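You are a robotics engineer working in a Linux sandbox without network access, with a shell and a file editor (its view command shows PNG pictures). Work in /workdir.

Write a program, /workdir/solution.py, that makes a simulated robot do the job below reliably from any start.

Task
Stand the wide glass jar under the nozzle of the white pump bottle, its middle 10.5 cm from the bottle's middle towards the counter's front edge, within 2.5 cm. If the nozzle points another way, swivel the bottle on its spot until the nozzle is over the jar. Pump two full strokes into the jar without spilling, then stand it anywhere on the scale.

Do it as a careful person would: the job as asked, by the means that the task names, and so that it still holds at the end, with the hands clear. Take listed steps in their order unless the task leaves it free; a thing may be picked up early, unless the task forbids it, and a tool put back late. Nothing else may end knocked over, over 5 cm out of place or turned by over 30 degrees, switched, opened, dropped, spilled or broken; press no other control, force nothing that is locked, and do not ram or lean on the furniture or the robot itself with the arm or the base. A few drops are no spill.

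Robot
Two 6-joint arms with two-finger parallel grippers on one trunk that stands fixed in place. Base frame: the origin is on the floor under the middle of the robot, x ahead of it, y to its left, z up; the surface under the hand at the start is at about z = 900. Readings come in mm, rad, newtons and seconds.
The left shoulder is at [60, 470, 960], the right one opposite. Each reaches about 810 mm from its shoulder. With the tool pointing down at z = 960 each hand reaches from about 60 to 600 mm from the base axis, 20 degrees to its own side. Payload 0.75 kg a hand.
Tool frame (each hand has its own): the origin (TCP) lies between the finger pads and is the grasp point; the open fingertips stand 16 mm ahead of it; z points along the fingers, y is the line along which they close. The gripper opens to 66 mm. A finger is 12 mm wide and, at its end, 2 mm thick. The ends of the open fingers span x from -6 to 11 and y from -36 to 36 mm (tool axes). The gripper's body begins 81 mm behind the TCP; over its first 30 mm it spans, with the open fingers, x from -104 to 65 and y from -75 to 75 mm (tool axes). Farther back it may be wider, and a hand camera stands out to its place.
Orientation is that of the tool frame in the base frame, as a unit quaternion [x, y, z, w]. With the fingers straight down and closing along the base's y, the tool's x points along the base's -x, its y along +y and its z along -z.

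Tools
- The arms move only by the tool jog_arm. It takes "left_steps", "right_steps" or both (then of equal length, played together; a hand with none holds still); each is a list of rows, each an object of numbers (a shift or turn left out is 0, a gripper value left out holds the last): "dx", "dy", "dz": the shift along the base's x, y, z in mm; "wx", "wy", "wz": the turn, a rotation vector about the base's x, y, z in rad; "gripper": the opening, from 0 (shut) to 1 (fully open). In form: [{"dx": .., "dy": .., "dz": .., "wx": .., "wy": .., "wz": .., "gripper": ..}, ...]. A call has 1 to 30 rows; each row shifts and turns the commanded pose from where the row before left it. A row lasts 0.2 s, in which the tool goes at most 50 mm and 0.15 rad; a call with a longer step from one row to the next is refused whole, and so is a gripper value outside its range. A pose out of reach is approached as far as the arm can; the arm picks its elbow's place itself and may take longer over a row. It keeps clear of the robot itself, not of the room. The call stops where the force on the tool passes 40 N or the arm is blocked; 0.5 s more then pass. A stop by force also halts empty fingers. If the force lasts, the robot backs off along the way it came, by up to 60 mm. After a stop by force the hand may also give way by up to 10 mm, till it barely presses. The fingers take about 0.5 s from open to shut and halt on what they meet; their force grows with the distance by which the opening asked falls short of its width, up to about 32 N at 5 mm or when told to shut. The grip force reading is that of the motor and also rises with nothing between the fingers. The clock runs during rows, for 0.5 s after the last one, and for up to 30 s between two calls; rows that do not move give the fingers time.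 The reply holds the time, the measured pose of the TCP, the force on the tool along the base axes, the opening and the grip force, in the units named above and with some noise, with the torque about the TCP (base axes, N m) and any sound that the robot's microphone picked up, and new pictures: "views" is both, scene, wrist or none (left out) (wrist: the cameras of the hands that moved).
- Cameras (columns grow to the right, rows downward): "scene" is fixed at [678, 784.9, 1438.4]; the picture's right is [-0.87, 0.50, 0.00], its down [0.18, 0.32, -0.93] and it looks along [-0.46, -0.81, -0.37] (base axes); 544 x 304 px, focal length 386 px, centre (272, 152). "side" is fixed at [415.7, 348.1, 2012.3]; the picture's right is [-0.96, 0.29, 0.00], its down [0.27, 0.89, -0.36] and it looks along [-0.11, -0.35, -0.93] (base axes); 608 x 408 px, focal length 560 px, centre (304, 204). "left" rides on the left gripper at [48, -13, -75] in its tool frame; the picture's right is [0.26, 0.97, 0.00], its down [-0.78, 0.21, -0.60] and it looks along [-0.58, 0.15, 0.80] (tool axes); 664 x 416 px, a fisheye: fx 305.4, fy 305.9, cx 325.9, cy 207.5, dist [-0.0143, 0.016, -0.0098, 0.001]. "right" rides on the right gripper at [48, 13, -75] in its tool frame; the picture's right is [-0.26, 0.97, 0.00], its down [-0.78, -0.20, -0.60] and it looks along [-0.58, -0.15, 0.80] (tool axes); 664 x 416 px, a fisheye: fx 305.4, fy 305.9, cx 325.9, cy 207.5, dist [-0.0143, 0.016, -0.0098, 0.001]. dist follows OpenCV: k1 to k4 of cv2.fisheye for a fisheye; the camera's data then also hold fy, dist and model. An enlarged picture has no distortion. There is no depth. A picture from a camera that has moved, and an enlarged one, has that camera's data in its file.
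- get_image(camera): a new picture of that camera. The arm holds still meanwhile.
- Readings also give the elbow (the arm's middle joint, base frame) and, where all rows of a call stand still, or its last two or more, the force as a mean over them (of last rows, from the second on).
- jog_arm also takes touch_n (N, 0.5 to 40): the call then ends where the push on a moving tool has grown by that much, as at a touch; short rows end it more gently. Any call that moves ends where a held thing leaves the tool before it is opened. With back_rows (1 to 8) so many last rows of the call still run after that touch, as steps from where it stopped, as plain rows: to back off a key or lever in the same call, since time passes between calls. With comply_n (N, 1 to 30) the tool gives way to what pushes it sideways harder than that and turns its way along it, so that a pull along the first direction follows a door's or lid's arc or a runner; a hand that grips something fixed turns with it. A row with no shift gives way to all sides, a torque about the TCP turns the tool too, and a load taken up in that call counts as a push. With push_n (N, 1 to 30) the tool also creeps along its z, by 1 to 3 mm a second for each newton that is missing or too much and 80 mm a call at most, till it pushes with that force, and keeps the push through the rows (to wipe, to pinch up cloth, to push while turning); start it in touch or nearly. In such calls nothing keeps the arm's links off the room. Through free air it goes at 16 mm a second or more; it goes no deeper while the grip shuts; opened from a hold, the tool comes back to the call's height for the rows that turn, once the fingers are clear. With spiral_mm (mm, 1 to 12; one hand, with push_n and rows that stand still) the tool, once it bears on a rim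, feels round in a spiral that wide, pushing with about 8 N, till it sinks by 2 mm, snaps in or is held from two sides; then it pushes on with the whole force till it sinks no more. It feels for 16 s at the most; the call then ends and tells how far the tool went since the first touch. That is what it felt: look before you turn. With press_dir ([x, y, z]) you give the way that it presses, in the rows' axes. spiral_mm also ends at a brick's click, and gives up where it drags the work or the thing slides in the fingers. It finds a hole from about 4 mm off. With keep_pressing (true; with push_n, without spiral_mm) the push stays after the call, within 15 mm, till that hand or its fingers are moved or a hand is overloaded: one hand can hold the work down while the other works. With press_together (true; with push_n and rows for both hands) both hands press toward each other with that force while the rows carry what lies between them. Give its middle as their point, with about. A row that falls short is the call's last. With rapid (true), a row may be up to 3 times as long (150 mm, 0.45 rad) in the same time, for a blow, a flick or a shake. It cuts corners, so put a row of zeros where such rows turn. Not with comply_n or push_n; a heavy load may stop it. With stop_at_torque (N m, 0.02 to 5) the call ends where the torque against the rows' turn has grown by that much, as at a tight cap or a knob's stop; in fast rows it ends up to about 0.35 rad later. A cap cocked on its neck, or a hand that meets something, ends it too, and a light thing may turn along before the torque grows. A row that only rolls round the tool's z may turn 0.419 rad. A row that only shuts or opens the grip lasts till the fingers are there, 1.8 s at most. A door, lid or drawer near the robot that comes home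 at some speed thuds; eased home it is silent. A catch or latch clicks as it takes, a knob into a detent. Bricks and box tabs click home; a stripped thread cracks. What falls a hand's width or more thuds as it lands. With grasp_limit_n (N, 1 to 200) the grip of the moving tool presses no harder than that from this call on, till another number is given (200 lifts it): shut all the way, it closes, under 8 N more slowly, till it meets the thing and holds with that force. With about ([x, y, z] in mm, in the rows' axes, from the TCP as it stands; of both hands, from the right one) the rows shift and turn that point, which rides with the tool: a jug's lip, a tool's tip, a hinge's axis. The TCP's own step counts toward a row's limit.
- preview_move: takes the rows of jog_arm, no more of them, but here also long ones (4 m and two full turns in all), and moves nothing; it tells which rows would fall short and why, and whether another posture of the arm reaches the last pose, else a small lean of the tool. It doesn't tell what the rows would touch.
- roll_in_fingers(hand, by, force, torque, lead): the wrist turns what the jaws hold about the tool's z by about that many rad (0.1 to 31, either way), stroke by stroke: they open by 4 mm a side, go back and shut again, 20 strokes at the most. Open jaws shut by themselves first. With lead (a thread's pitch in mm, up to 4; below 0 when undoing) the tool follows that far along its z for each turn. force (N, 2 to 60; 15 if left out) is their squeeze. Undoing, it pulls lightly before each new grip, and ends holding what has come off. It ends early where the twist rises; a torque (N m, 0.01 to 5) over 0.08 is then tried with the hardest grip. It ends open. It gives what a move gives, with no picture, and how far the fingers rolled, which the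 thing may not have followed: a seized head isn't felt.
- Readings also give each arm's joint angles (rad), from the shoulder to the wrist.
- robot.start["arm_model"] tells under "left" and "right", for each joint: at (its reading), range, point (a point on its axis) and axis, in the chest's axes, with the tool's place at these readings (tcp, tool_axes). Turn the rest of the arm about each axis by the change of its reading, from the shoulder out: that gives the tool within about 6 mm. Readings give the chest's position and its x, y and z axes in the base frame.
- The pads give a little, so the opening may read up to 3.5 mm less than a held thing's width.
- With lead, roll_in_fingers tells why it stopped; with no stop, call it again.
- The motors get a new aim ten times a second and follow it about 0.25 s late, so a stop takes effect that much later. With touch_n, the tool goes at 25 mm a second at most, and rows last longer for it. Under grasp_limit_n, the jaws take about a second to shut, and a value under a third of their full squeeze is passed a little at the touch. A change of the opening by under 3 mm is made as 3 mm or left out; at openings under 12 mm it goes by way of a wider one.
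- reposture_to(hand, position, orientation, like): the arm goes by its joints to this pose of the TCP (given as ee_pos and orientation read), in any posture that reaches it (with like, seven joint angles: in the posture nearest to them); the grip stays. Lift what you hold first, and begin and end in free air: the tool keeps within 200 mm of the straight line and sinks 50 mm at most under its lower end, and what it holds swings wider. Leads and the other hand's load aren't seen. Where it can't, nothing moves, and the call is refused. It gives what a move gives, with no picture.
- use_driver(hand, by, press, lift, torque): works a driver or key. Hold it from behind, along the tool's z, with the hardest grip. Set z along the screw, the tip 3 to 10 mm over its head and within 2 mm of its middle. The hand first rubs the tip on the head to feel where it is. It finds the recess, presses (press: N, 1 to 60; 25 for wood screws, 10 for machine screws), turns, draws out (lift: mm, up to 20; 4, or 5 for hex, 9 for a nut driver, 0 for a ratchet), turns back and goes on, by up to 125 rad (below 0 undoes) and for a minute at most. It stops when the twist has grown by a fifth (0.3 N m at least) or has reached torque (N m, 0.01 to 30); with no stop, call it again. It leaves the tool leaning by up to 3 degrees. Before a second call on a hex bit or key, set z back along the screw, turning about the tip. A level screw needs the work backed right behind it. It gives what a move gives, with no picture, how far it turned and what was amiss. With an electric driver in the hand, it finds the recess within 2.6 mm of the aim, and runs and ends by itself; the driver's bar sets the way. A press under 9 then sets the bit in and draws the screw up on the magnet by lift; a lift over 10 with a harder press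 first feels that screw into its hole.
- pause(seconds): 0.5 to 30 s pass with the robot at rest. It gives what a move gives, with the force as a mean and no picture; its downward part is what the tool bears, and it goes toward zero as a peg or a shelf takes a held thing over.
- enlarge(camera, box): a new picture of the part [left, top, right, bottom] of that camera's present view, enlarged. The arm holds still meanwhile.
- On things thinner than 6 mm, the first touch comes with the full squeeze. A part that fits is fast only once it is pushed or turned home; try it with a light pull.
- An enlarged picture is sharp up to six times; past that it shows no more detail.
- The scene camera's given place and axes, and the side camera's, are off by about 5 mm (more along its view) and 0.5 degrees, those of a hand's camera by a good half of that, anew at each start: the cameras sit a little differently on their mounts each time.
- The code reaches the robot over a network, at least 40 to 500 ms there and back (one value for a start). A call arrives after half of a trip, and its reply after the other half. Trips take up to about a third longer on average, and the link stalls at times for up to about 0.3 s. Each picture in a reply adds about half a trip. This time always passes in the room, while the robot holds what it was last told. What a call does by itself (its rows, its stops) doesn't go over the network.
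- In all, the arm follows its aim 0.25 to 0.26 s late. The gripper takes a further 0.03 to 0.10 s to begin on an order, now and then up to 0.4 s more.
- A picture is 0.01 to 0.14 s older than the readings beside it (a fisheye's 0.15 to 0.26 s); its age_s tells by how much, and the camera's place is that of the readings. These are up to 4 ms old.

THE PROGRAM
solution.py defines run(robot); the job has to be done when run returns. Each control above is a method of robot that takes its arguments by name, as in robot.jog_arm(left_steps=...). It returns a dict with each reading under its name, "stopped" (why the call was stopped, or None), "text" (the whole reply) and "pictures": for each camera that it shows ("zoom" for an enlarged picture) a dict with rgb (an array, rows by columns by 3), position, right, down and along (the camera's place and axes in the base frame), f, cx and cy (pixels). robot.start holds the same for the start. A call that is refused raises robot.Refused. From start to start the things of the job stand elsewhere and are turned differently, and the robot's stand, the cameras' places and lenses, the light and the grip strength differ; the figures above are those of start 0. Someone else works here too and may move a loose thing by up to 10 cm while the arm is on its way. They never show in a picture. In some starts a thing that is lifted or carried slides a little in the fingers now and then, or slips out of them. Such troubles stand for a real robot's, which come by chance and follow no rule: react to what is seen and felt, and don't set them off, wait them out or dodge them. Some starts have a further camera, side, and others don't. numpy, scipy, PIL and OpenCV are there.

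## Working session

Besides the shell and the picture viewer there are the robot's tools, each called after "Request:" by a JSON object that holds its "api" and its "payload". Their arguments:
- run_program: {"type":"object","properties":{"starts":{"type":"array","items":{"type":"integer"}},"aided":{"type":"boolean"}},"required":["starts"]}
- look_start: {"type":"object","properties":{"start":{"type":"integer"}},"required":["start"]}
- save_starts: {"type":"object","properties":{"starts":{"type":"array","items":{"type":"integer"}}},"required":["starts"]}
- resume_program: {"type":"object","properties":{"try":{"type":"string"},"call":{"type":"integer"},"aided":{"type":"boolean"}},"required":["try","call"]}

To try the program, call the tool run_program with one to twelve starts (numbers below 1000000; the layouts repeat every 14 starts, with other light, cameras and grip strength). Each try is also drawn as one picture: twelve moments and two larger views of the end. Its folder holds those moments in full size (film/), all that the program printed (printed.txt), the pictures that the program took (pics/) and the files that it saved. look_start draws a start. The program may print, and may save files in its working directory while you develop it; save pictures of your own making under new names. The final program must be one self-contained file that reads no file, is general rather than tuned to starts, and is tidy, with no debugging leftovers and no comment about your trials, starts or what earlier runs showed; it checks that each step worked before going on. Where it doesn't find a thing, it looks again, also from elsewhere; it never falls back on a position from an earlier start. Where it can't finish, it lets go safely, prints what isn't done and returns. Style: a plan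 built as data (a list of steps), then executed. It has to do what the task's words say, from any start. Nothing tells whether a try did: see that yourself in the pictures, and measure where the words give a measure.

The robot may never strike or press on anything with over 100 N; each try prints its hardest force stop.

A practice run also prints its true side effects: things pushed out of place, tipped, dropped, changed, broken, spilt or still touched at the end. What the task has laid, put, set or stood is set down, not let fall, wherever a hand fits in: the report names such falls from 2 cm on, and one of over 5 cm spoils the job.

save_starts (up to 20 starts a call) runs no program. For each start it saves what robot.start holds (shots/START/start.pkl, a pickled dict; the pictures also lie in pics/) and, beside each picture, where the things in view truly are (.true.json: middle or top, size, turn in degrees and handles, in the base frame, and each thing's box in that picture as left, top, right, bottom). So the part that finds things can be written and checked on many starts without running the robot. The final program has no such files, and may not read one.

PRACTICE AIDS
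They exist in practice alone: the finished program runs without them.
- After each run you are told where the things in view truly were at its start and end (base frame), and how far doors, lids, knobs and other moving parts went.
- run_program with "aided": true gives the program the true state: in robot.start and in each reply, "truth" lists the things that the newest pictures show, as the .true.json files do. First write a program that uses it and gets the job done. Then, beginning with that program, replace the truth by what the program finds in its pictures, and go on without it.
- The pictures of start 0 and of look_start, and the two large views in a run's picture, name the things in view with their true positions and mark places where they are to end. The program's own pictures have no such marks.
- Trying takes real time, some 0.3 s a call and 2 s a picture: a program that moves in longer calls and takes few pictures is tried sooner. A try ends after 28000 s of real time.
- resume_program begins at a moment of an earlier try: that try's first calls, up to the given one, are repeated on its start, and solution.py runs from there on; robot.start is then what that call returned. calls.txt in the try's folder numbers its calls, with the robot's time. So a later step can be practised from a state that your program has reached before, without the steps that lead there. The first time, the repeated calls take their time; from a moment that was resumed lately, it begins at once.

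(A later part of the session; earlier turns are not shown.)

```bash
cd /workdir && cat runs/013_start14/notes.txt runs/013_start23/notes.txt
```

```text
  survey#7 jar [ 291. -170.  900.] tilt 0 bottle [520. -13.] J-B true [-229. -157.] seen [-232.5 -155.6] J-pan true [ -58. -370.] seen [ -60.5 -368.4] nozzle 177/180 front 180 [4, 4, 3]
Next: stand the jar in front of the bottle.
    fit#10 jar 0.47 err [-3.4 -5.9 -8.3] lean [2.  6.3] moved [-1.3 -2.6 -8.3]
    fit#12 jar 0.45 err [ 1.9 -2.8 -6.8] lean [2.3 5.7] moved [5.3 3.1 1.5]
    fit#14 jar 0.45 err [ 4.  -4.7 -3. ] lean [2.  5.1] moved [ 2.1 -1.9  3.8]
    took right 1 45 w 4.8 [ 287. -172.  901.] 1 hand-jar [-27.   13.4 114. ]
    down 3/4 10/4 16/3 14/3 15/3 15/3 z [3.3 2.5 2.2] [414. -12. 902.] 3 w 4.4
  survey#34 jar [413.  -9. 900.] tilt 0 bottle [520. -13.] J-B true [-107.    4.] seen [-108.2    5.9] J-pan true [  64. -209.] seen [  64. -207.] nozzle 177/180 front 180 [4, 4, 3]
Next: pump two full strokes.
    fit#37 pump head 0.55 err [  3.3 -17.7 -10.7] lean [3.2 6.2] moved [  1.3 -12.3 -10.7]
    fit#39 pump head 0.51 err [  1.6 -10.2  -5.4] lean [3. 7.] moved [-1.8  7.5  5.3]
    fit#41 pump head 0.51 err [ 4.4 -4.8 -4.6] lean [3.2 6.2] moved [2.8 5.4 0.8]
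    stroke 23.5: -11.9/-0.0/8 -1.9/-0.0/7 3.1/2.1/9 7.2/5.4/11 10.0/8.1/14 13.3/11.1/18 15.5/13.2/19 18.0/15.6/21 20.0/17.6/23 22.5/19.9/27 23.1/20.0/30 23.5/20.0/34 -6.3/-0.0/16 -18.6/-0.0/8 bottle [520. -13.]
    stroke 22.6: -9.6/-0.0/17 -8.7/-0.0/11 -4.4/-0.0/8 0.8/1.1/9 5.7/5.3/13 7.9/7.4/14 11.8/10.8/10 14.7/12.7/20 17.4/15.2/22 19.1/16.9/23 22.1/19.6/26 22.6/20.0/28 22.6/20.0/32 -6.9/-0.0/10 -14.8/-0.0/9 bottle [520. -13.]
  survey#89 jar [413.  -9. 900.] tilt 0 bottle [520. -13.] J-B true [-107.    4.] seen [-107.4    6. ] J-pan true [  64. -209.] seen [  64.2 -207.5] nozzle 177/180 front 180 [4, 4, 3]
Next: stand the jar on the scale.
    fit#92 jar 0.51 err [1.4 2.  4. ] lean [-1.7  1.9] moved [0.3 5.8 4. ]
    fit#94 jar 0.40 err [0.6 2.7 3.8] lean [-1.8  1.9] moved [-0.9  0.7 -0.2]
    fit#96 jar 0.40 err [4.3 4.6 3.6] lean [-1.7  1. ] moved [ 3.7  1.9 -0.3]
    took left -1 45 w 5.4 [408.  -8. 903.] 3 hand-jar [-28.5 -14.1 119.3]
    down 6/5 26/6 28/6 27/6 28/6 z [7.1 6.4 6.6] [354. 195. 922.] 6 w 4.1
  survey#115 jar [357. 189. 918.] tilt 0 bottle [520. -13.] J-B true [-163.  202.] seen [-162.8  204.5] J-pan true [  8. -11.] seen [10.4 -8.5] nozzle 177/180 front 180 [4, 4, 3]
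The job is done.
  survey#7 jar [ 387. -163.  900.] tilt 0 bottle [575.  15.] J-B true [-188. -178.] seen [-186.7 -180.3] J-pan true [ -31. -370.] seen [ -27.5 -371.7] nozzle 183/180 front 180 [4, 4, 3]
Next: stand the jar in front of the bottle.
    fit#10 jar 0.46 err [ 2.4  0.3 -1.9] lean [0.  0.3] moved [-1.8  1.2 -1.9]
    fit#12 jar 0.38 err [ 1.7 -1.1 -2.9] lean [-0.6  0.1] moved [-0.7 -1.4 -1. ]
    fit#14 jar 0.37 err [ 6.1 -1.5 -0.4] lean [-0.2  0.5] moved [ 4.5 -0.4  2.5]
    took right 1 45 w 5.7 [ 384. -164.  901.] 1 hand-jar [-25.   22.2 111.6]
    down 8/3 14/4 14/4 15/4 13/4 16/4 z [4.9 4.8 4.7] [468.  18. 903.] 4 w 5.5
  survey#35 jar [465.  22. 900.] tilt 0 bottle [575.  15.] J-B true [-110.    7.] seen [-108.5    6.3] J-pan true [  47. -185.] seen [  50.2 -185.1] nozzle 183/180 front 181 [4, 4, 3]
Next: pump two full strokes.
    fit#38 pump head 0.57 err [ -1.7  -0.  -10.6] lean [2.  2.3] moved [ -4.5  -1.1 -10.6]
    fit#40 pump head 0.59 err [-0.2 -0.4 -7.3] lean [2.4 1.9] moved [ 1.5 -0.4  3.3]
    fit#42 pump head 0.60 err [ 2.4 -1.5 -6.6] lean [2.9 2.3] moved [ 2.6 -1.1  0.7]
    stroke 21.3: -13.3/-0.0/9 -3.1/-0.0/8 1.8/1.9/9 7.3/7.1/16 8.4/8.4/15 12.0/11.7/12 17.2/16.5/25 17.7/17.0/18 19.9/19.0/24 21.3/20.0/30 21.3/20.0/23 -11.9/-0.0/23 -15.8/-0.0/7 bottle [575.  15.]
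    stroke 21.0: -12.0/-0.0/28 -11.7/-0.0/6 -7.0/-0.0/17 -6.2/-0.0/4 1.7/2.0/14 4.8/5.0/13 9.3/9.3/19 9.8/9.9/10 15.0/14.8/23 16.3/16.2/17 17.4/17.1/23 20.7/20.0/19 21.0/20.0/32 20.8/20.0/29 -12.2/-0.0/10 -16.5/-0.0/11 bottle [575.  15.]
  survey#89 jar [465.  22. 900.] tilt 0 bottle [575.  15.] J-B true [-110.    7.] seen [-108.9    5.9] J-pan true [  47. -185.] seen [  49.4 -185.2] nozzle 183/180 front 181 [4, 4, 3]
Next: stand the jar on the scale.
    fit#92 jar 0.50 err [  3.4  -5.6 -11.2] lean [1.2 0.7] moved [ -0.4  -5.8 -11.2]
    fit#94 jar 0.42 err [ 1.4  0.5 -5.3] lean [1.5 0.7] moved [-2.   6.1  5.9]
    fit#96 jar 0.36 err [ 2.2 -0.7 -3.9] lean [1.7 0.8] moved [ 0.8 -1.2  1.4]
    took left -1 45 w 4.1 [462.  24. 902.] 2 hand-jar [-27.2 -20.8 109.6]
    down 18/1 7/1 20/1 34/1 39/2 38/2 37/2 z [5.7 2.1 0.8 0.8] [417. 210. 919.] 2 w 3.8
  survey#118 jar [419. 212. 918.] tilt 0 bottle [575.  15.] J-B true [-156.  197.] seen [-155.7  196.5] J-pan true [1. 5.] seen [3.2 6. ] nozzle 189/180 front 180 [4, 4, 3]
The job is done.
```

Request:
{"api": "run_program", "payload": {"starts": [28,29,30,31,32,33], "aided": true}}

```text
start 28: the program ran to its end; ended at 849 s after 385 calls; force stops 4, the hardest at 47 N; side effects: none; picture: runs/014_start28/film.png
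truly, at the start (base frame, mm): rinsing jar middle [291.0, -170.0, 957.0], turned -90.0 degrees; pouring medium pump middle [503.0, -13.0, 1114.0], slid to -0.0 (shut 0.0, open 20.0); kitchen scale pan top [349.0, 200.0, 918.0], turned -90.0 degrees; lid middle [400.0, 451.0, 1041.0], turned -98.0 degrees; lid middle [390.0, 356.0, 1041.0], turned -67.0 degrees; lid middle [421.0, 576.0, 1041.0], turned -94.0 degrees; large paint bottle middle [400.0, 451.0, 974.0], turned -98.0 degrees; large paint bottle middle [390.0, 356.0, 974.0], turned -67.0 degrees; large paint bottle middle [421.0, 576.0, 974.0], turned -94.0 degrees; painting rag middle [531.0, -561.0, 901.0], its own corners [[360.0, -419.0, 902.0], [389.0, -721.0, 902.0], [692.0, -697.0, 901.0], [663.0, -396.0, 901.0]], 100% lying open; kitchen scale middle [331.0, 200.0, 909.0], turned -90.0 degrees; art brush middle [635.0, -319.0, 1026.0], turned -72.0 degrees; art brush middle [645.0, -312.0, 1026.0], turned -40.0 degrees; kitchen scale tare button middle [245.0, 145.0, 919.0], slid to -0.0 (shut 0.0, open 2.0); art brush middle [643.0, -285.0, 1024.0], turned 5.0 degrees; art brush middle [650.0, -295.0, 1026.0], turned 8.0 degrees
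truly, at the end (base frame, mm): rinsing jar middle [466.0, -30.0, 957.0], turned -117.0 degrees; supply counter top [490.0, 0.0, 900.0], turned -90.0 degrees; pouring medium pump middle [538.0, 16.0, 1115.0], slid to -0.0 (shut 0.0, open 20.0); kitchen scale pan top [349.0, 200.0, 918.0], turned -90.0 degrees; lid middle [390.0, 356.0, 1041.0], turned -67.0 degrees; lid middle [400.0, 451.0, 1041.0], turned -98.0 degrees; large paint bottle middle [390.0, 356.0, 974.0], turned -67.0 degrees; kitchen scale middle [331.0, 200.0, 909.0], turned -90.0 degrees; kitchen scale tare button middle [245.0, 145.0, 919.0], slid to -0.0 (shut 0.0, open 2.0); large paint bottle middle [400.0, 451.0, 974.0], turned -98.0 degrees; art brush middle [624.0, -294.0, 1025.0], turned -33.0 degrees; art brush middle [620.0, -312.0, 1021.0], turned -84.0 degrees; art brush middle [629.0, -311.0, 1021.0], turned -79.0 degrees; art brush middle [637.0, -311.0, 1023.0], turned -57.0 degrees; pouring medium bottle middle [555.0, 17.0, 991.0], turned -88.0 degrees; lid middle [421.0, 576.0, 1041.0], turned -94.0 degrees
truly, parts that move: pouring medium pump slides from 0 (shut) to 20 (open) mm: -0 at the start, -0 to 20 on the way, -0 at the end; kitchen scale tare button slides from 0 (shut) to 2 (open) mm: -0 at the start, -0 to -0 on the way, -0 at the end
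Not done: stand the jar in front of the bottle; swivel the nozzle over the jar; pump two full strokes; stand the jar on the scale.

start 29: the program ran to its end; ended at 188 s after 133 calls; force stops 0; side effects: none; picture: runs/014_start29/film.png
truly, at the start (base frame, mm): rinsing jar middle [310.0, -151.0, 957.0], turned -90.0 degrees; supply counter top [490.0, 0.0, 900.0], turned -90.0 degrees; pouring medium pump middle [502.0, 25.0, 1114.0], slid to -0.0 (shut 0.0, open 20.0); kitchen scale pan top [368.0, 219.0, 918.0], turned -90.0 degrees; lid middle [418.0, 470.0, 1041.0], turned -98.0 degrees; lid middle [409.0, 375.0, 1041.0], turned -67.0 degrees; lid middle [440.0, 595.0, 1041.0], turned -94.0 degrees; large paint bottle middle [418.0, 470.0, 974.0], turned -98.0 degrees; large paint bottle middle [409.0, 375.0, 974.0], turned -67.0 degrees; large paint bottle middle [440.0, 595.0, 974.0], turned -94.0 degrees; kitchen scale middle [350.0, 219.0, 909.0], turned -90.0 degrees; painting rag middle [531.0, -561.0, 901.0], its own corners [[360.0, -419.0, 902.0], [389.0, -721.0, 902.0], [692.0, -697.0, 901.0], [663.0, -396.0, 901.0]], 100% lying open; art brush middle [635.0, -319.0, 1026.0], turned -72.0 degrees; kitchen scale tare button middle [264.0, 164.0, 919.0], slid to -0.0 (shut 0.0, open 2.0); art brush middle [645.0, -312.0, 1026.0], turned -40.0 degrees; art brush middle [643.0, -285.0, 1024.0], turned 5.0 degrees
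truly, at the end (base frame, mm): rinsing jar middle [364.0, 212.0, 975.0], turned -87.0 degrees; supply counter top [490.0, 0.0, 900.0], turned -90.0 degrees; pouring medium pump middle [502.0, 25.0, 1115.0], slid to -0.0 (shut 0.0, open 20.0); kitchen scale pan top [368.0, 219.0, 918.0], turned -90.0 degrees; lid middle [409.0, 375.0, 1041.0], turned -67.0 degrees; lid middle [418.0, 470.0, 1041.0], turned -98.0 degrees; large paint bottle middle [409.0, 375.0, 974.0], turned -67.0 degrees; kitchen scale tare button middle [264.0, 164.0, 919.0], slid to -0.0 (shut 0.0, open 2.0); kitchen scale middle [350.0, 219.0, 909.0], turned -90.0 degrees; large paint bottle middle [418.0, 470.0, 974.0], turned -98.0 degrees; lid middle [440.0, 595.0, 1041.0], turned -94.0 degrees; pouring medium bottle middle [519.0, 25.0, 991.0], turned -90.0 degrees
truly, parts that move: pouring medium pump slides from 0 (shut) to 20 (open) mm: -0 at the start, -0 to 20 on the way, -0 at the end; kitchen scale tare button slides from 0 (shut) to 2 (open) mm: -0 at the start, -0 to -0 on the way, -0 at the end
The job is done.

start 30: the program ran to its end; ended at 161 s after 119 calls; force stops 0; side effects: none; picture: runs/014_start30/film.png
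truly, at the start (base frame, mm): rinsing jar middle [331.0, -161.0, 957.0], turned -83.0 degrees; supply counter top [490.0, 0.0, 900.0], turned -90.0 degrees; pouring medium pump middle [511.0, 24.0, 1114.0], slid to -0.0 (shut 0.0, open 20.0); kitchen scale pan top [352.0, 200.0, 918.0], turned -90.0 degrees; lid middle [402.0, 451.0, 1041.0], turned -98.0 degrees; lid middle [392.0, 356.0, 1041.0], turned -67.0 degrees; lid middle [423.0, 576.0, 1041.0], turned -94.0 degrees; large paint bottle middle [402.0, 451.0, 974.0], turned -98.0 degrees; large paint bottle middle [392.0, 356.0, 974.0], turned -67.0 degrees; large paint bottle middle [423.0, 576.0, 974.0], turned -94.0 degrees; painting rag middle [531.0, -561.0, 901.0], its own corners [[360.0, -419.0, 902.0], [389.0, -721.0, 902.0], [692.0, -697.0, 901.0], [663.0, -396.0, 901.0]], 100% lying open; kitchen scale middle [334.0, 200.0, 909.0], turned -90.0 degrees; art brush middle [635.0, -319.0, 1026.0], turned -72.0 degrees; art brush middle [645.0, -312.0, 1026.0], turned -40.0 degrees; kitchen scale tare button middle [248.0, 145.0, 919.0], slid to -0.0 (shut 0.0, open 2.0); art brush middle [643.0, -285.0, 1024.0], turned 5.0 degrees
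truly, at the end (base frame, mm): rinsing jar middle [345.0, 196.0, 975.0], turned -70.0 degrees; supply counter top [490.0, 0.0, 900.0], turned -90.0 degrees; pouring medium pump middle [510.0, 24.0, 1115.0], slid to -0.0 (shut 0.0, open 20.0); kitchen scale pan top [352.0, 200.0, 918.0], turned -90.0 degrees; lid middle [392.0, 356.0, 1041.0], turned -67.0 degrees; lid middle [402.0, 451.0, 1041.0], turned -98.0 degrees; large paint bottle middle [392.0, 356.0, 974.0], turned -67.0 degrees; large paint bottle middle [402.0, 451.0, 974.0], turned -98.0 degrees; kitchen scale tare button middle [248.0, 145.0, 919.0], slid to -0.0 (shut 0.0, open 2.0); kitchen scale middle [334.0, 200.0, 909.0], turned -90.0 degrees; lid middle [423.0, 576.0, 1041.0], turned -94.0 degrees; pouring medium bottle middle [528.0, 24.0, 991.0], turned -90.0 degrees; large paint bottle middle [423.0, 576.0, 974.0], turned -94.0 degrees
truly, parts that move: pouring medium pump slides from 0 (shut) to 20 (open) mm: -0 at the start, -0 to 20 on the way, -0 at the end; kitchen scale tare button slides from 0 (shut) to 2 (open) mm: -0 at the start, -0 to -0 on the way, -0 at the end
The job is done.

start 31: the program ran to its end; ended at 194 s after 138 calls; force stops 0; side effects: none; picture: runs/014_start31/film.png
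truly, at the start (base frame, mm): rinsing jar middle [326.0, -150.0, 957.0], turned -83.0 degrees; supply counter top [490.0, 0.0, 900.0], turned -90.0 degrees; pouring medium pump middle [520.0, 13.0, 1114.0], slid to -0.0 (shut 0.0, open 20.0); kitchen scale pan top [368.0, 200.0, 918.0], turned -90.0 degrees; lid middle [418.0, 451.0, 1041.0], turned -98.0 degrees; lid middle [409.0, 356.0, 1041.0], turned -67.0 degrees; lid middle [440.0, 576.0, 1041.0], turned -93.0 degrees; large paint bottle middle [418.0, 451.0, 974.0], turned -98.0 degrees; large paint bottle middle [409.0, 356.0, 974.0], turned -67.0 degrees; large paint bottle middle [440.0, 576.0, 974.0], turned -93.0 degrees; painting rag middle [531.0, -561.0, 901.0], its own corners [[360.0, -419.0, 902.0], [389.0, -721.0, 902.0], [692.0, -697.0, 901.0], [663.0, -396.0, 901.0]], 100% lying open; kitchen scale middle [350.0, 200.0, 909.0], turned -90.0 degrees; art brush middle [635.0, -319.0, 1026.0], turned -72.0 degrees; art brush middle [645.0, -312.0, 1026.0], turned -40.0 degrees; kitchen scale tare button middle [264.0, 145.0, 919.0], slid to -0.0 (shut 0.0, open 2.0); art brush middle [643.0, -285.0, 1024.0], turned 5.0 degrees
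truly, at the end (base frame, mm): rinsing jar middle [365.0, 205.0, 975.0], turned -67.0 degrees; supply counter top [490.0, 0.0, 900.0], turned -90.0 degrees; pouring medium pump middle [520.0, 13.0, 1115.0], slid to -0.0 (shut 0.0, open 20.0); kitchen scale pan top [368.0, 200.0, 918.0], turned -90.0 degrees; lid middle [409.0, 356.0, 1041.0], turned -67.0 degrees; lid middle [418.0, 451.0, 1041.0], turned -98.0 degrees; large paint bottle middle [409.0, 356.0, 974.0], turned -67.0 degrees; large paint bottle middle [418.0, 451.0, 974.0], turned -98.0 degrees; kitchen scale tare button middle [264.0, 145.0, 919.0], slid to -0.0 (shut 0.0, open 2.0); kitchen scale middle [350.0, 200.0, 909.0], turned -90.0 degrees; lid middle [440.0, 576.0, 1041.0], turned -93.0 degrees; pouring medium bottle middle [537.0, 13.0, 991.0], turned -90.0 degrees
truly, parts that move: pouring medium pump slides from 0 (shut) to 20 (open) mm: -0 at the start, -0 to 20 on the way, -0 at the end; kitchen scale tare button slides from 0 (shut) to 2 (open) mm: -0 at the start, -0 to -0 on the way, -0 at the end
The job is done.

start 32: the program ran to its end; ended at 157 s after 120 calls; force stops 0; side effects: none; picture: runs/014_start32/film.png
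truly, at the start (base frame, mm): rinsing jar middle [325.0, -120.0, 957.0], turned -90.0 degrees; supply counter top [490.0, 50.0, 900.0], turned -90.0 degrees; pouring medium pump middle [535.0, 35.0, 1114.0], slid to -0.0 (shut 0.0, open 20.0); kitchen scale pan top [383.0, 250.0, 918.0], turned -90.0 degrees; lid middle [433.0, 501.0, 1041.0], turned -98.0 degrees; lid middle [424.0, 406.0, 1041.0], turned -67.0 degrees; large paint bottle middle [433.0, 501.0, 974.0], turned -98.0 degrees; large paint bottle middle [424.0, 406.0, 974.0], turned -67.0 degrees; lid middle [455.0, 626.0, 1041.0], turned -94.0 degrees; large paint bottle middle [455.0, 626.0, 974.0], turned -94.0 degrees; kitchen scale middle [365.0, 250.0, 909.0], turned -90.0 degrees; painting rag middle [531.0, -511.0, 901.0], its own corners [[360.0, -369.0, 902.0], [389.0, -671.0, 902.0], [692.0, -647.0, 901.0], [663.0, -346.0, 901.0]], 100% lying open; kitchen scale tare button middle [279.0, 195.0, 919.0], slid to -0.0 (shut 0.0, open 2.0); art brush middle [635.0, -269.0, 1026.0], turned -72.0 degrees; art brush middle [645.0, -262.0, 1026.0], turned -40.0 degrees; art brush middle [650.0, -245.0, 1026.0], turned 8.0 degrees
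truly, at the end (base frame, mm): rinsing jar middle [384.0, 248.0, 975.0], turned -87.0 degrees; supply counter top [490.0, 50.0, 900.0], turned -90.0 degrees; pouring medium pump middle [535.0, 35.0, 1115.0], slid to -0.0 (shut 0.0, open 20.0); kitchen scale pan top [383.0, 250.0, 918.0], turned -90.0 degrees; lid middle [424.0, 406.0, 1041.0], turned -67.0 degrees; lid middle [433.0, 501.0, 1041.0], turned -98.0 degrees; large paint bottle middle [424.0, 406.0, 974.0], turned -67.0 degrees; kitchen scale tare button middle [279.0, 195.0, 919.0], slid to -0.0 (shut 0.0, open 2.0); kitchen scale middle [365.0, 250.0, 909.0], turned -90.0 degrees; large paint bottle middle [433.0, 501.0, 974.0], turned -98.0 degrees; lid middle [455.0, 626.0, 1041.0], turned -94.0 degrees; art brush middle [635.0, -269.0, 1026.0], turned -72.0 degrees; art brush middle [643.0, -235.0, 1024.0], turned 5.0 degrees; pouring medium bottle middle [552.0, 35.0, 991.0], turned -90.0 degrees
truly, parts that move: pouring medium pump slides from 0 (shut) to 20 (open) mm: -0 at the start, -0 to 20 on the way, -0 at the end; kitchen scale tare button slides from 0 (shut) to 2 (open) mm: -0 at the start, -0 to -0 on the way, -0 at the end; top supply chest drawer slides from 0 (shut) to 475 (open) mm: 0 at the start, 0 to 0 on the way, 0 at the end
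The job is done.

start 33: the program ran to its end; ended at 176 s after 118 calls; force stops 0; side effects: none; picture: runs/014_start33/film.png
truly, at the start (base frame, mm): rinsing jar middle [293.0, -170.0, 957.0], turned -90.0 degrees; supply counter top [490.0, 0.0, 900.0], turned -90.0 degrees; pouring medium pump middle [505.0, 19.0, 1114.0], slid to -0.0 (shut 0.0, open 20.0); kitchen scale pan top [351.0, 200.0, 918.0], turned -90.0 degrees; lid middle [401.0, 451.0, 1041.0], turned -98.0 degrees; lid middle [392.0, 356.0, 1041.0], turned -67.0 degrees; lid middle [423.0, 576.0, 1041.0], turned -94.0 degrees; large paint bottle middle [401.0, 451.0, 974.0], turned -98.0 degrees; large paint bottle middle [392.0, 356.0, 974.0], turned -67.0 degrees; large paint bottle middle [423.0, 576.0, 974.0], turned -94.0 degrees; painting rag middle [531.0, -561.0, 901.0], its own corners [[360.0, -419.0, 902.0], [389.0, -721.0, 902.0], [692.0, -697.0, 901.0], [663.0, -396.0, 901.0]], 100% lying open; kitchen scale middle [333.0, 200.0, 909.0], turned -90.0 degrees; art brush middle [635.0, -319.0, 1026.0], turned -72.0 degrees; art brush middle [645.0, -312.0, 1026.0], turned -40.0 degrees; kitchen scale tare button middle [247.0, 145.0, 919.0], slid to -0.0 (shut 0.0, open 2.0); art brush middle [643.0, -285.0, 1024.0], turned 5.0 degrees
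truly, at the end (base frame, mm): rinsing jar middle [347.0, 198.0, 975.0], turned -81.0 degrees; supply counter top [490.0, 0.0, 900.0], turned -90.0 degrees; pouring medium pump middle [505.0, 19.0, 1115.0], slid to -0.0 (shut 0.0, open 20.0); kitchen scale pan top [351.0, 200.0, 918.0], turned -90.0 degrees; lid middle [392.0, 356.0, 1041.0], turned -67.0 degrees; lid middle [401.0, 451.0, 1041.0], turned -98.0 degrees; large paint bottle middle [392.0, 356.0, 974.0], turned -67.0 degrees; large paint bottle middle [401.0, 451.0, 974.0], turned -98.0 degrees; kitchen scale tare button middle [247.0, 145.0, 919.0], slid to -0.0 (shut 0.0, open 2.0); kitchen scale middle [333.0, 200.0, 909.0], turned -90.0 degrees; lid middle [423.0, 576.0, 1041.0], turned -94.0 degrees; pouring medium bottle middle [522.0, 19.0, 991.0], turned -90.0 degrees; large paint bottle middle [423.0, 576.0, 974.0], turned -94.0 degrees
truly, parts that move: pouring medium pump slides from 0 (shut) to 20 (open) mm: -0 at the start, -0 to 20 on the way, -0 at the end; kitchen scale tare button slides from 0 (shut) to 2 (open) mm: -0 at the start, -0 to -0 on the way, -0 at the end; top supply chest drawer slides from 0 (shut) to 475 (open) mm: 0 at the start, 0 to 0 on the way, 0 at the end
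The job is done.
```

```bash
cd /workdir && cut -c1-260 runs/014_start28/notes.txt
```

```text
  survey#7 jar [ 291. -170.  900.] tilt 0 bottle [520. -13.] J-B true [-229. -157.] seen [-231.7 -158.4] J-pan true [ -58. -370.] seen [ -60.9 -371.8] nozzle 177/180 front 181 [4, 4, 3]
Next: stand the jar in front of the bottle.
    fit#10 jar 0.53 err [-3.  -6.  -8.7] lean [1.6 5.7] moved [-0.4 -7.8 -8.7]
    fit#12 jar 0.47 err [-2.6 -4.3 -3.4] lean [1.8 5.8] moved [0.4 1.7 5.3]
    fit#14 jar 0.47 err [ 4.6 -4.2 -4.3] lean [1.6 3.7] moved [ 7.2  0.1 -0.9]
    took right 1 45 w 3.9 [ 285. -173.  902.] 3 hand-jar [-29.8  12.4 115.5]
    down 11/0 15/1 16/3 12/3 14/3 12/3 z [ 2.9 -0.3 -0.2 -0.2] [418. -13. 902.] 2 w 3.5
  survey#34 jar [420. -12. 900.] tilt 0 bottle [520. -13.] J-B true [-100.    1.] seen [-100.6    2.1] J-pan true [  71. -212.] seen [  69.9 -211.5] nozzle 177/180 front 181 [4, 4, 3]
Next: pump two full strokes.
    fit#37 pump head 0.61 err [  5.5 -15.1 -11.2] lean [3.5 5.7] moved [  5.4 -17.4 -11.2]
    fit#39 pump head 0.55 err [ 2.8 -8.  -5.4] lean [3.  6.5] moved [-2.7  7.1  5.9]
    fit#41 pump head 0.51 err [ 4.4 -5.2 -4.7] lean [3.2 6.6] moved [1.6 2.8 0.7]
That did not work: the right arm stopped in row 5 (right hand): the force on the tool passed its limit at 41 N (the readings are from after the stop); the commanded pose is now the measured one.
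  survey#67 jar [420. -12. 900.] tilt 0 bottle [520. -14.] J-B true [-100.    2.] seen [-100.4    3.2] J-pan true [  71. -212.] seen [  70.1 -211.4] nozzle 177/180 front 181 [4, 4, 3]
Next: pump two full strokes.
    fit#70 pump head 0.63 err [  6.2 -15.8 -11.2] lean [3.4 5.6] moved [  6.5 -17.7 -11.2]
    fit#72 pump head 0.55 err [ 2.1 -8.5 -5.4] lean [3.  6.5] moved [-4.2  7.3  5.8]
    fit#74 pump head 0.50 err [ 3.6 -5.3 -4. ] lean [2.9 6.2] moved [1.6 3.3 1.4]
That did not work: the right arm stopped in row 7 (right hand): the force on the tool passed its limit at 40 N (the readings are from after the stop); the commanded pose is now the measured one.
  survey#108 jar [420. -12. 900.] tilt 0 bottle [521. -12.] J-B true [-101.    0.] seen [-100.9   -0.6] J-pan true [  71. -212.] seen [  70.6 -213.2] nozzle 183/183 front 180 [3, 3, 2]
Next: pump two full strokes.
    fit#115 pump head 0.58 err [ 7.3 -8.5 11.7] lean [4.4 4.5] moved [  8.1 -11.9  11.7]
    fit#119 pump head 0.52 err [ 7.2 -4.4 13.4] lean [4.4 4. ] moved [-0.1  4.1  1.7]
    fit#123 pump head None
That did not work: the pump head is not where it was.
  survey#136 jar [420. -12. 900.] tilt 0 bottle [521. -12.] J-B true [-101.    0.] seen [-101.1   -0.1] J-pan true [  71. -212.] seen [  70.8 -213.1] nozzle 183/183 front 181 [4, 4, 2]
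Next: pump two full strokes.
    fit#140 pump head 0.69 err [  7.2 -10.7   8. ] lean [5.5 3. ] moved [  7.4 -13.5   8. ]
    fit#148 pump head 0.57 err [ 7.7 -3.4  8.3] lean [9.1 3.5] moved [0.6 7.3 0.4]
    fit#153 pump head None
That did not work: the pump head is not where it was.
Looking again: the right arm stopped in row 20 (right hand): the force on the tool passed its limit at 40 N (the readings are from after the stop); the commanded pose is now the measured one.
  survey#167 jar [420. -12. 900.] tilt 0 bottle [546.  13.] J-B true [-126.  -25.] seen [-126.5  -25.5] J-pan true [  71. -212.] seen [  70.4 -213.2] nozzle 183/183 front 180 [4, 4, 2]
Next: stand the jar in front of the bottle.
    fit#170 jar 0.51 err [2.3 4.5 4.5] lean [-2.1  1.1] moved [2.9 2.1 4.5]
    fit#172 jar 0.42 err [2.5 0.7 3.1] lean [-1.   1.6] moved [ 0.2 -3.8 -1.5]
    fit#175 jar 0.38 err [ 9.2 -3.8  1.7] lean [-1.6  1.8] moved [ 6.7 -4.5 -1.4]
    took left -1 45 w 3.5 [419. -16. 901.] 1 hand-jar [-28.  -12.5 123.6]
    down -3/8 -1/5 -1/5 z [8.5 7.6 7.2] [445.  -3. 901.] 1 w 2.3
  survey#192 jar [445.  -4. 900.] tilt 0 bottle [546.  13.] J-B true [-101.  -17.] seen [-100.1  -18.7] J-pan true [  96. -204.] seen [  96.7 -206.2] nozzle 183/183 front 180 [4, 4, 2]
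Next: stand the jar in front of the bottle.
    fit#197 jar None
That did not work: the jar is not where it was.
  survey#212 jar [445.  -4. 900.] tilt 0 bottle [546.  13.] J-B true [-101.  -17.] seen [-100.3  -18.1] J-pan true [  96. -204.] seen [  95.5 -205.4] nozzle 183/183 front 180 [4, 4, 3]
Next: stand the jar in front of the bottle.
    fit#219 jar 0.47 err [18.4 -0.2 10.6] lean [4.9 2.2] moved [17.8 -2.  10.6]
    fit#224 jar None
That did not work: the jar is not where it was.
  survey#241 jar [445.  -4. 900.] tilt 0 bottle [546.  13.] J-B true [-101.  -17.] seen [-100.6  -17.9] J-pan true [  96. -204.] seen [  95.6 -205.1] nozzle 180/183 front 180 [4, 4, 3]
Next: stand the jar in front of the bottle.
    fit#248 jar 0.41 err [14.8  4.8 11.9] lean [4.5 0. ] moved [14.   3.1 11.9]
    fit#252 jar 0.42 err [14.9  0.8  6.5] lean [4.1 1.1] moved [ 0.2 -4.  -5.4]
    fit#260 jar None
That did not work: the jar is not where it was.
  survey#273 jar [445.  -4. 900.] tilt 0 bottle [546.  13.] J-B true [-101.  -17.] seen [-100.4  -18.1] J-pan true [  96. -204.] seen [  95.9 -205.7] nozzle 183/183 front 180 [4, 4, 3]
Next: stand the jar in front of the bottle.
    fit#280 jar None
That did not work: the jar is not where it was.
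  survey#294 jar [445.  -4. 900.] tilt 0 bottle [546.  13.] J-B true [-101.  -17.] seen [-100.1  -18.7] J-pan true [  96. -204.] seen [  96.1 -205.8] nozzle 183/183 front 180 [4, 4, 3]
Next: stand the jar in front of the bottle.
    fit#302 jar 0.45 err [14.1 19.3 11.3] lean [4.1 1.1] moved [13.2 18.1 11.3]
    fit#314 jar 0.40 err [10.1  8.4  5.7] lean [3.8 2.3] moved [ -4.  -10.9  -5.6]
    fit#321 jar 0.44 err [10.7  2.9  6.2] lean [ 4.7 -0.6] moved [ 0.7 -5.6  0.5]
    took right 1 45 w 2.7 [441.   9. 901.] 1 hand-jar [ 34.6 -25.7 131.9]
    down 6/7 -1/7 3/8 -1/7 -2/10 -6/16 -9/24 z [16.6 16.6 20.5] [466.   4. 916.] 27 w 2.3
  survey#344 jar [469. -32. 900.] tilt 0 bottle [555.  17.] J-B true [-86. -49.] seen [-86.1 -47.4] J-pan true [ 120. -232.] seen [ 121. -232.] nozzle 180/183 front 180 [4, 4, 4]
Next: stand the jar in front of the bottle.
    fit#350 jar 0.41 err [-4.4  5.3  3.2] lean [4.1 3.8] moved [-3.8  0.9  3.2]
    fit#358 jar None
That did not work: the jar is not where it was.
  survey#373 jar [466. -30. 900.] tilt 0 bottle [555.  17.] J-B true [-89. -47.] seen [-90.4 -47.5] J-pan true [ 117. -230.] seen [ 116.3 -230.5] nozzle 183/183 front 180 [4, 4, 3]
Next: stand the jar in front of the bottle.
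That did not work: the right arm stopped in row 6 (right hand): the force on the tool passed its limit at 47 N (the readings are from after the stop); the commanded pose is now the measured one.
  survey#386 jar [466. -30. 900.] tilt 0 bottle [555.  17.] J-B true [-89. -47.] seen [-90.3 -46.8] J-pan true [ 117. -230.] seen [ 117.5 -231. ] nozzle 180/183 front 180 [4, 4, 4]
Not done: stand the jar in front of the bottle; swivel the nozzle over the jar; pump two full strokes; stand the jar on the scale.
```

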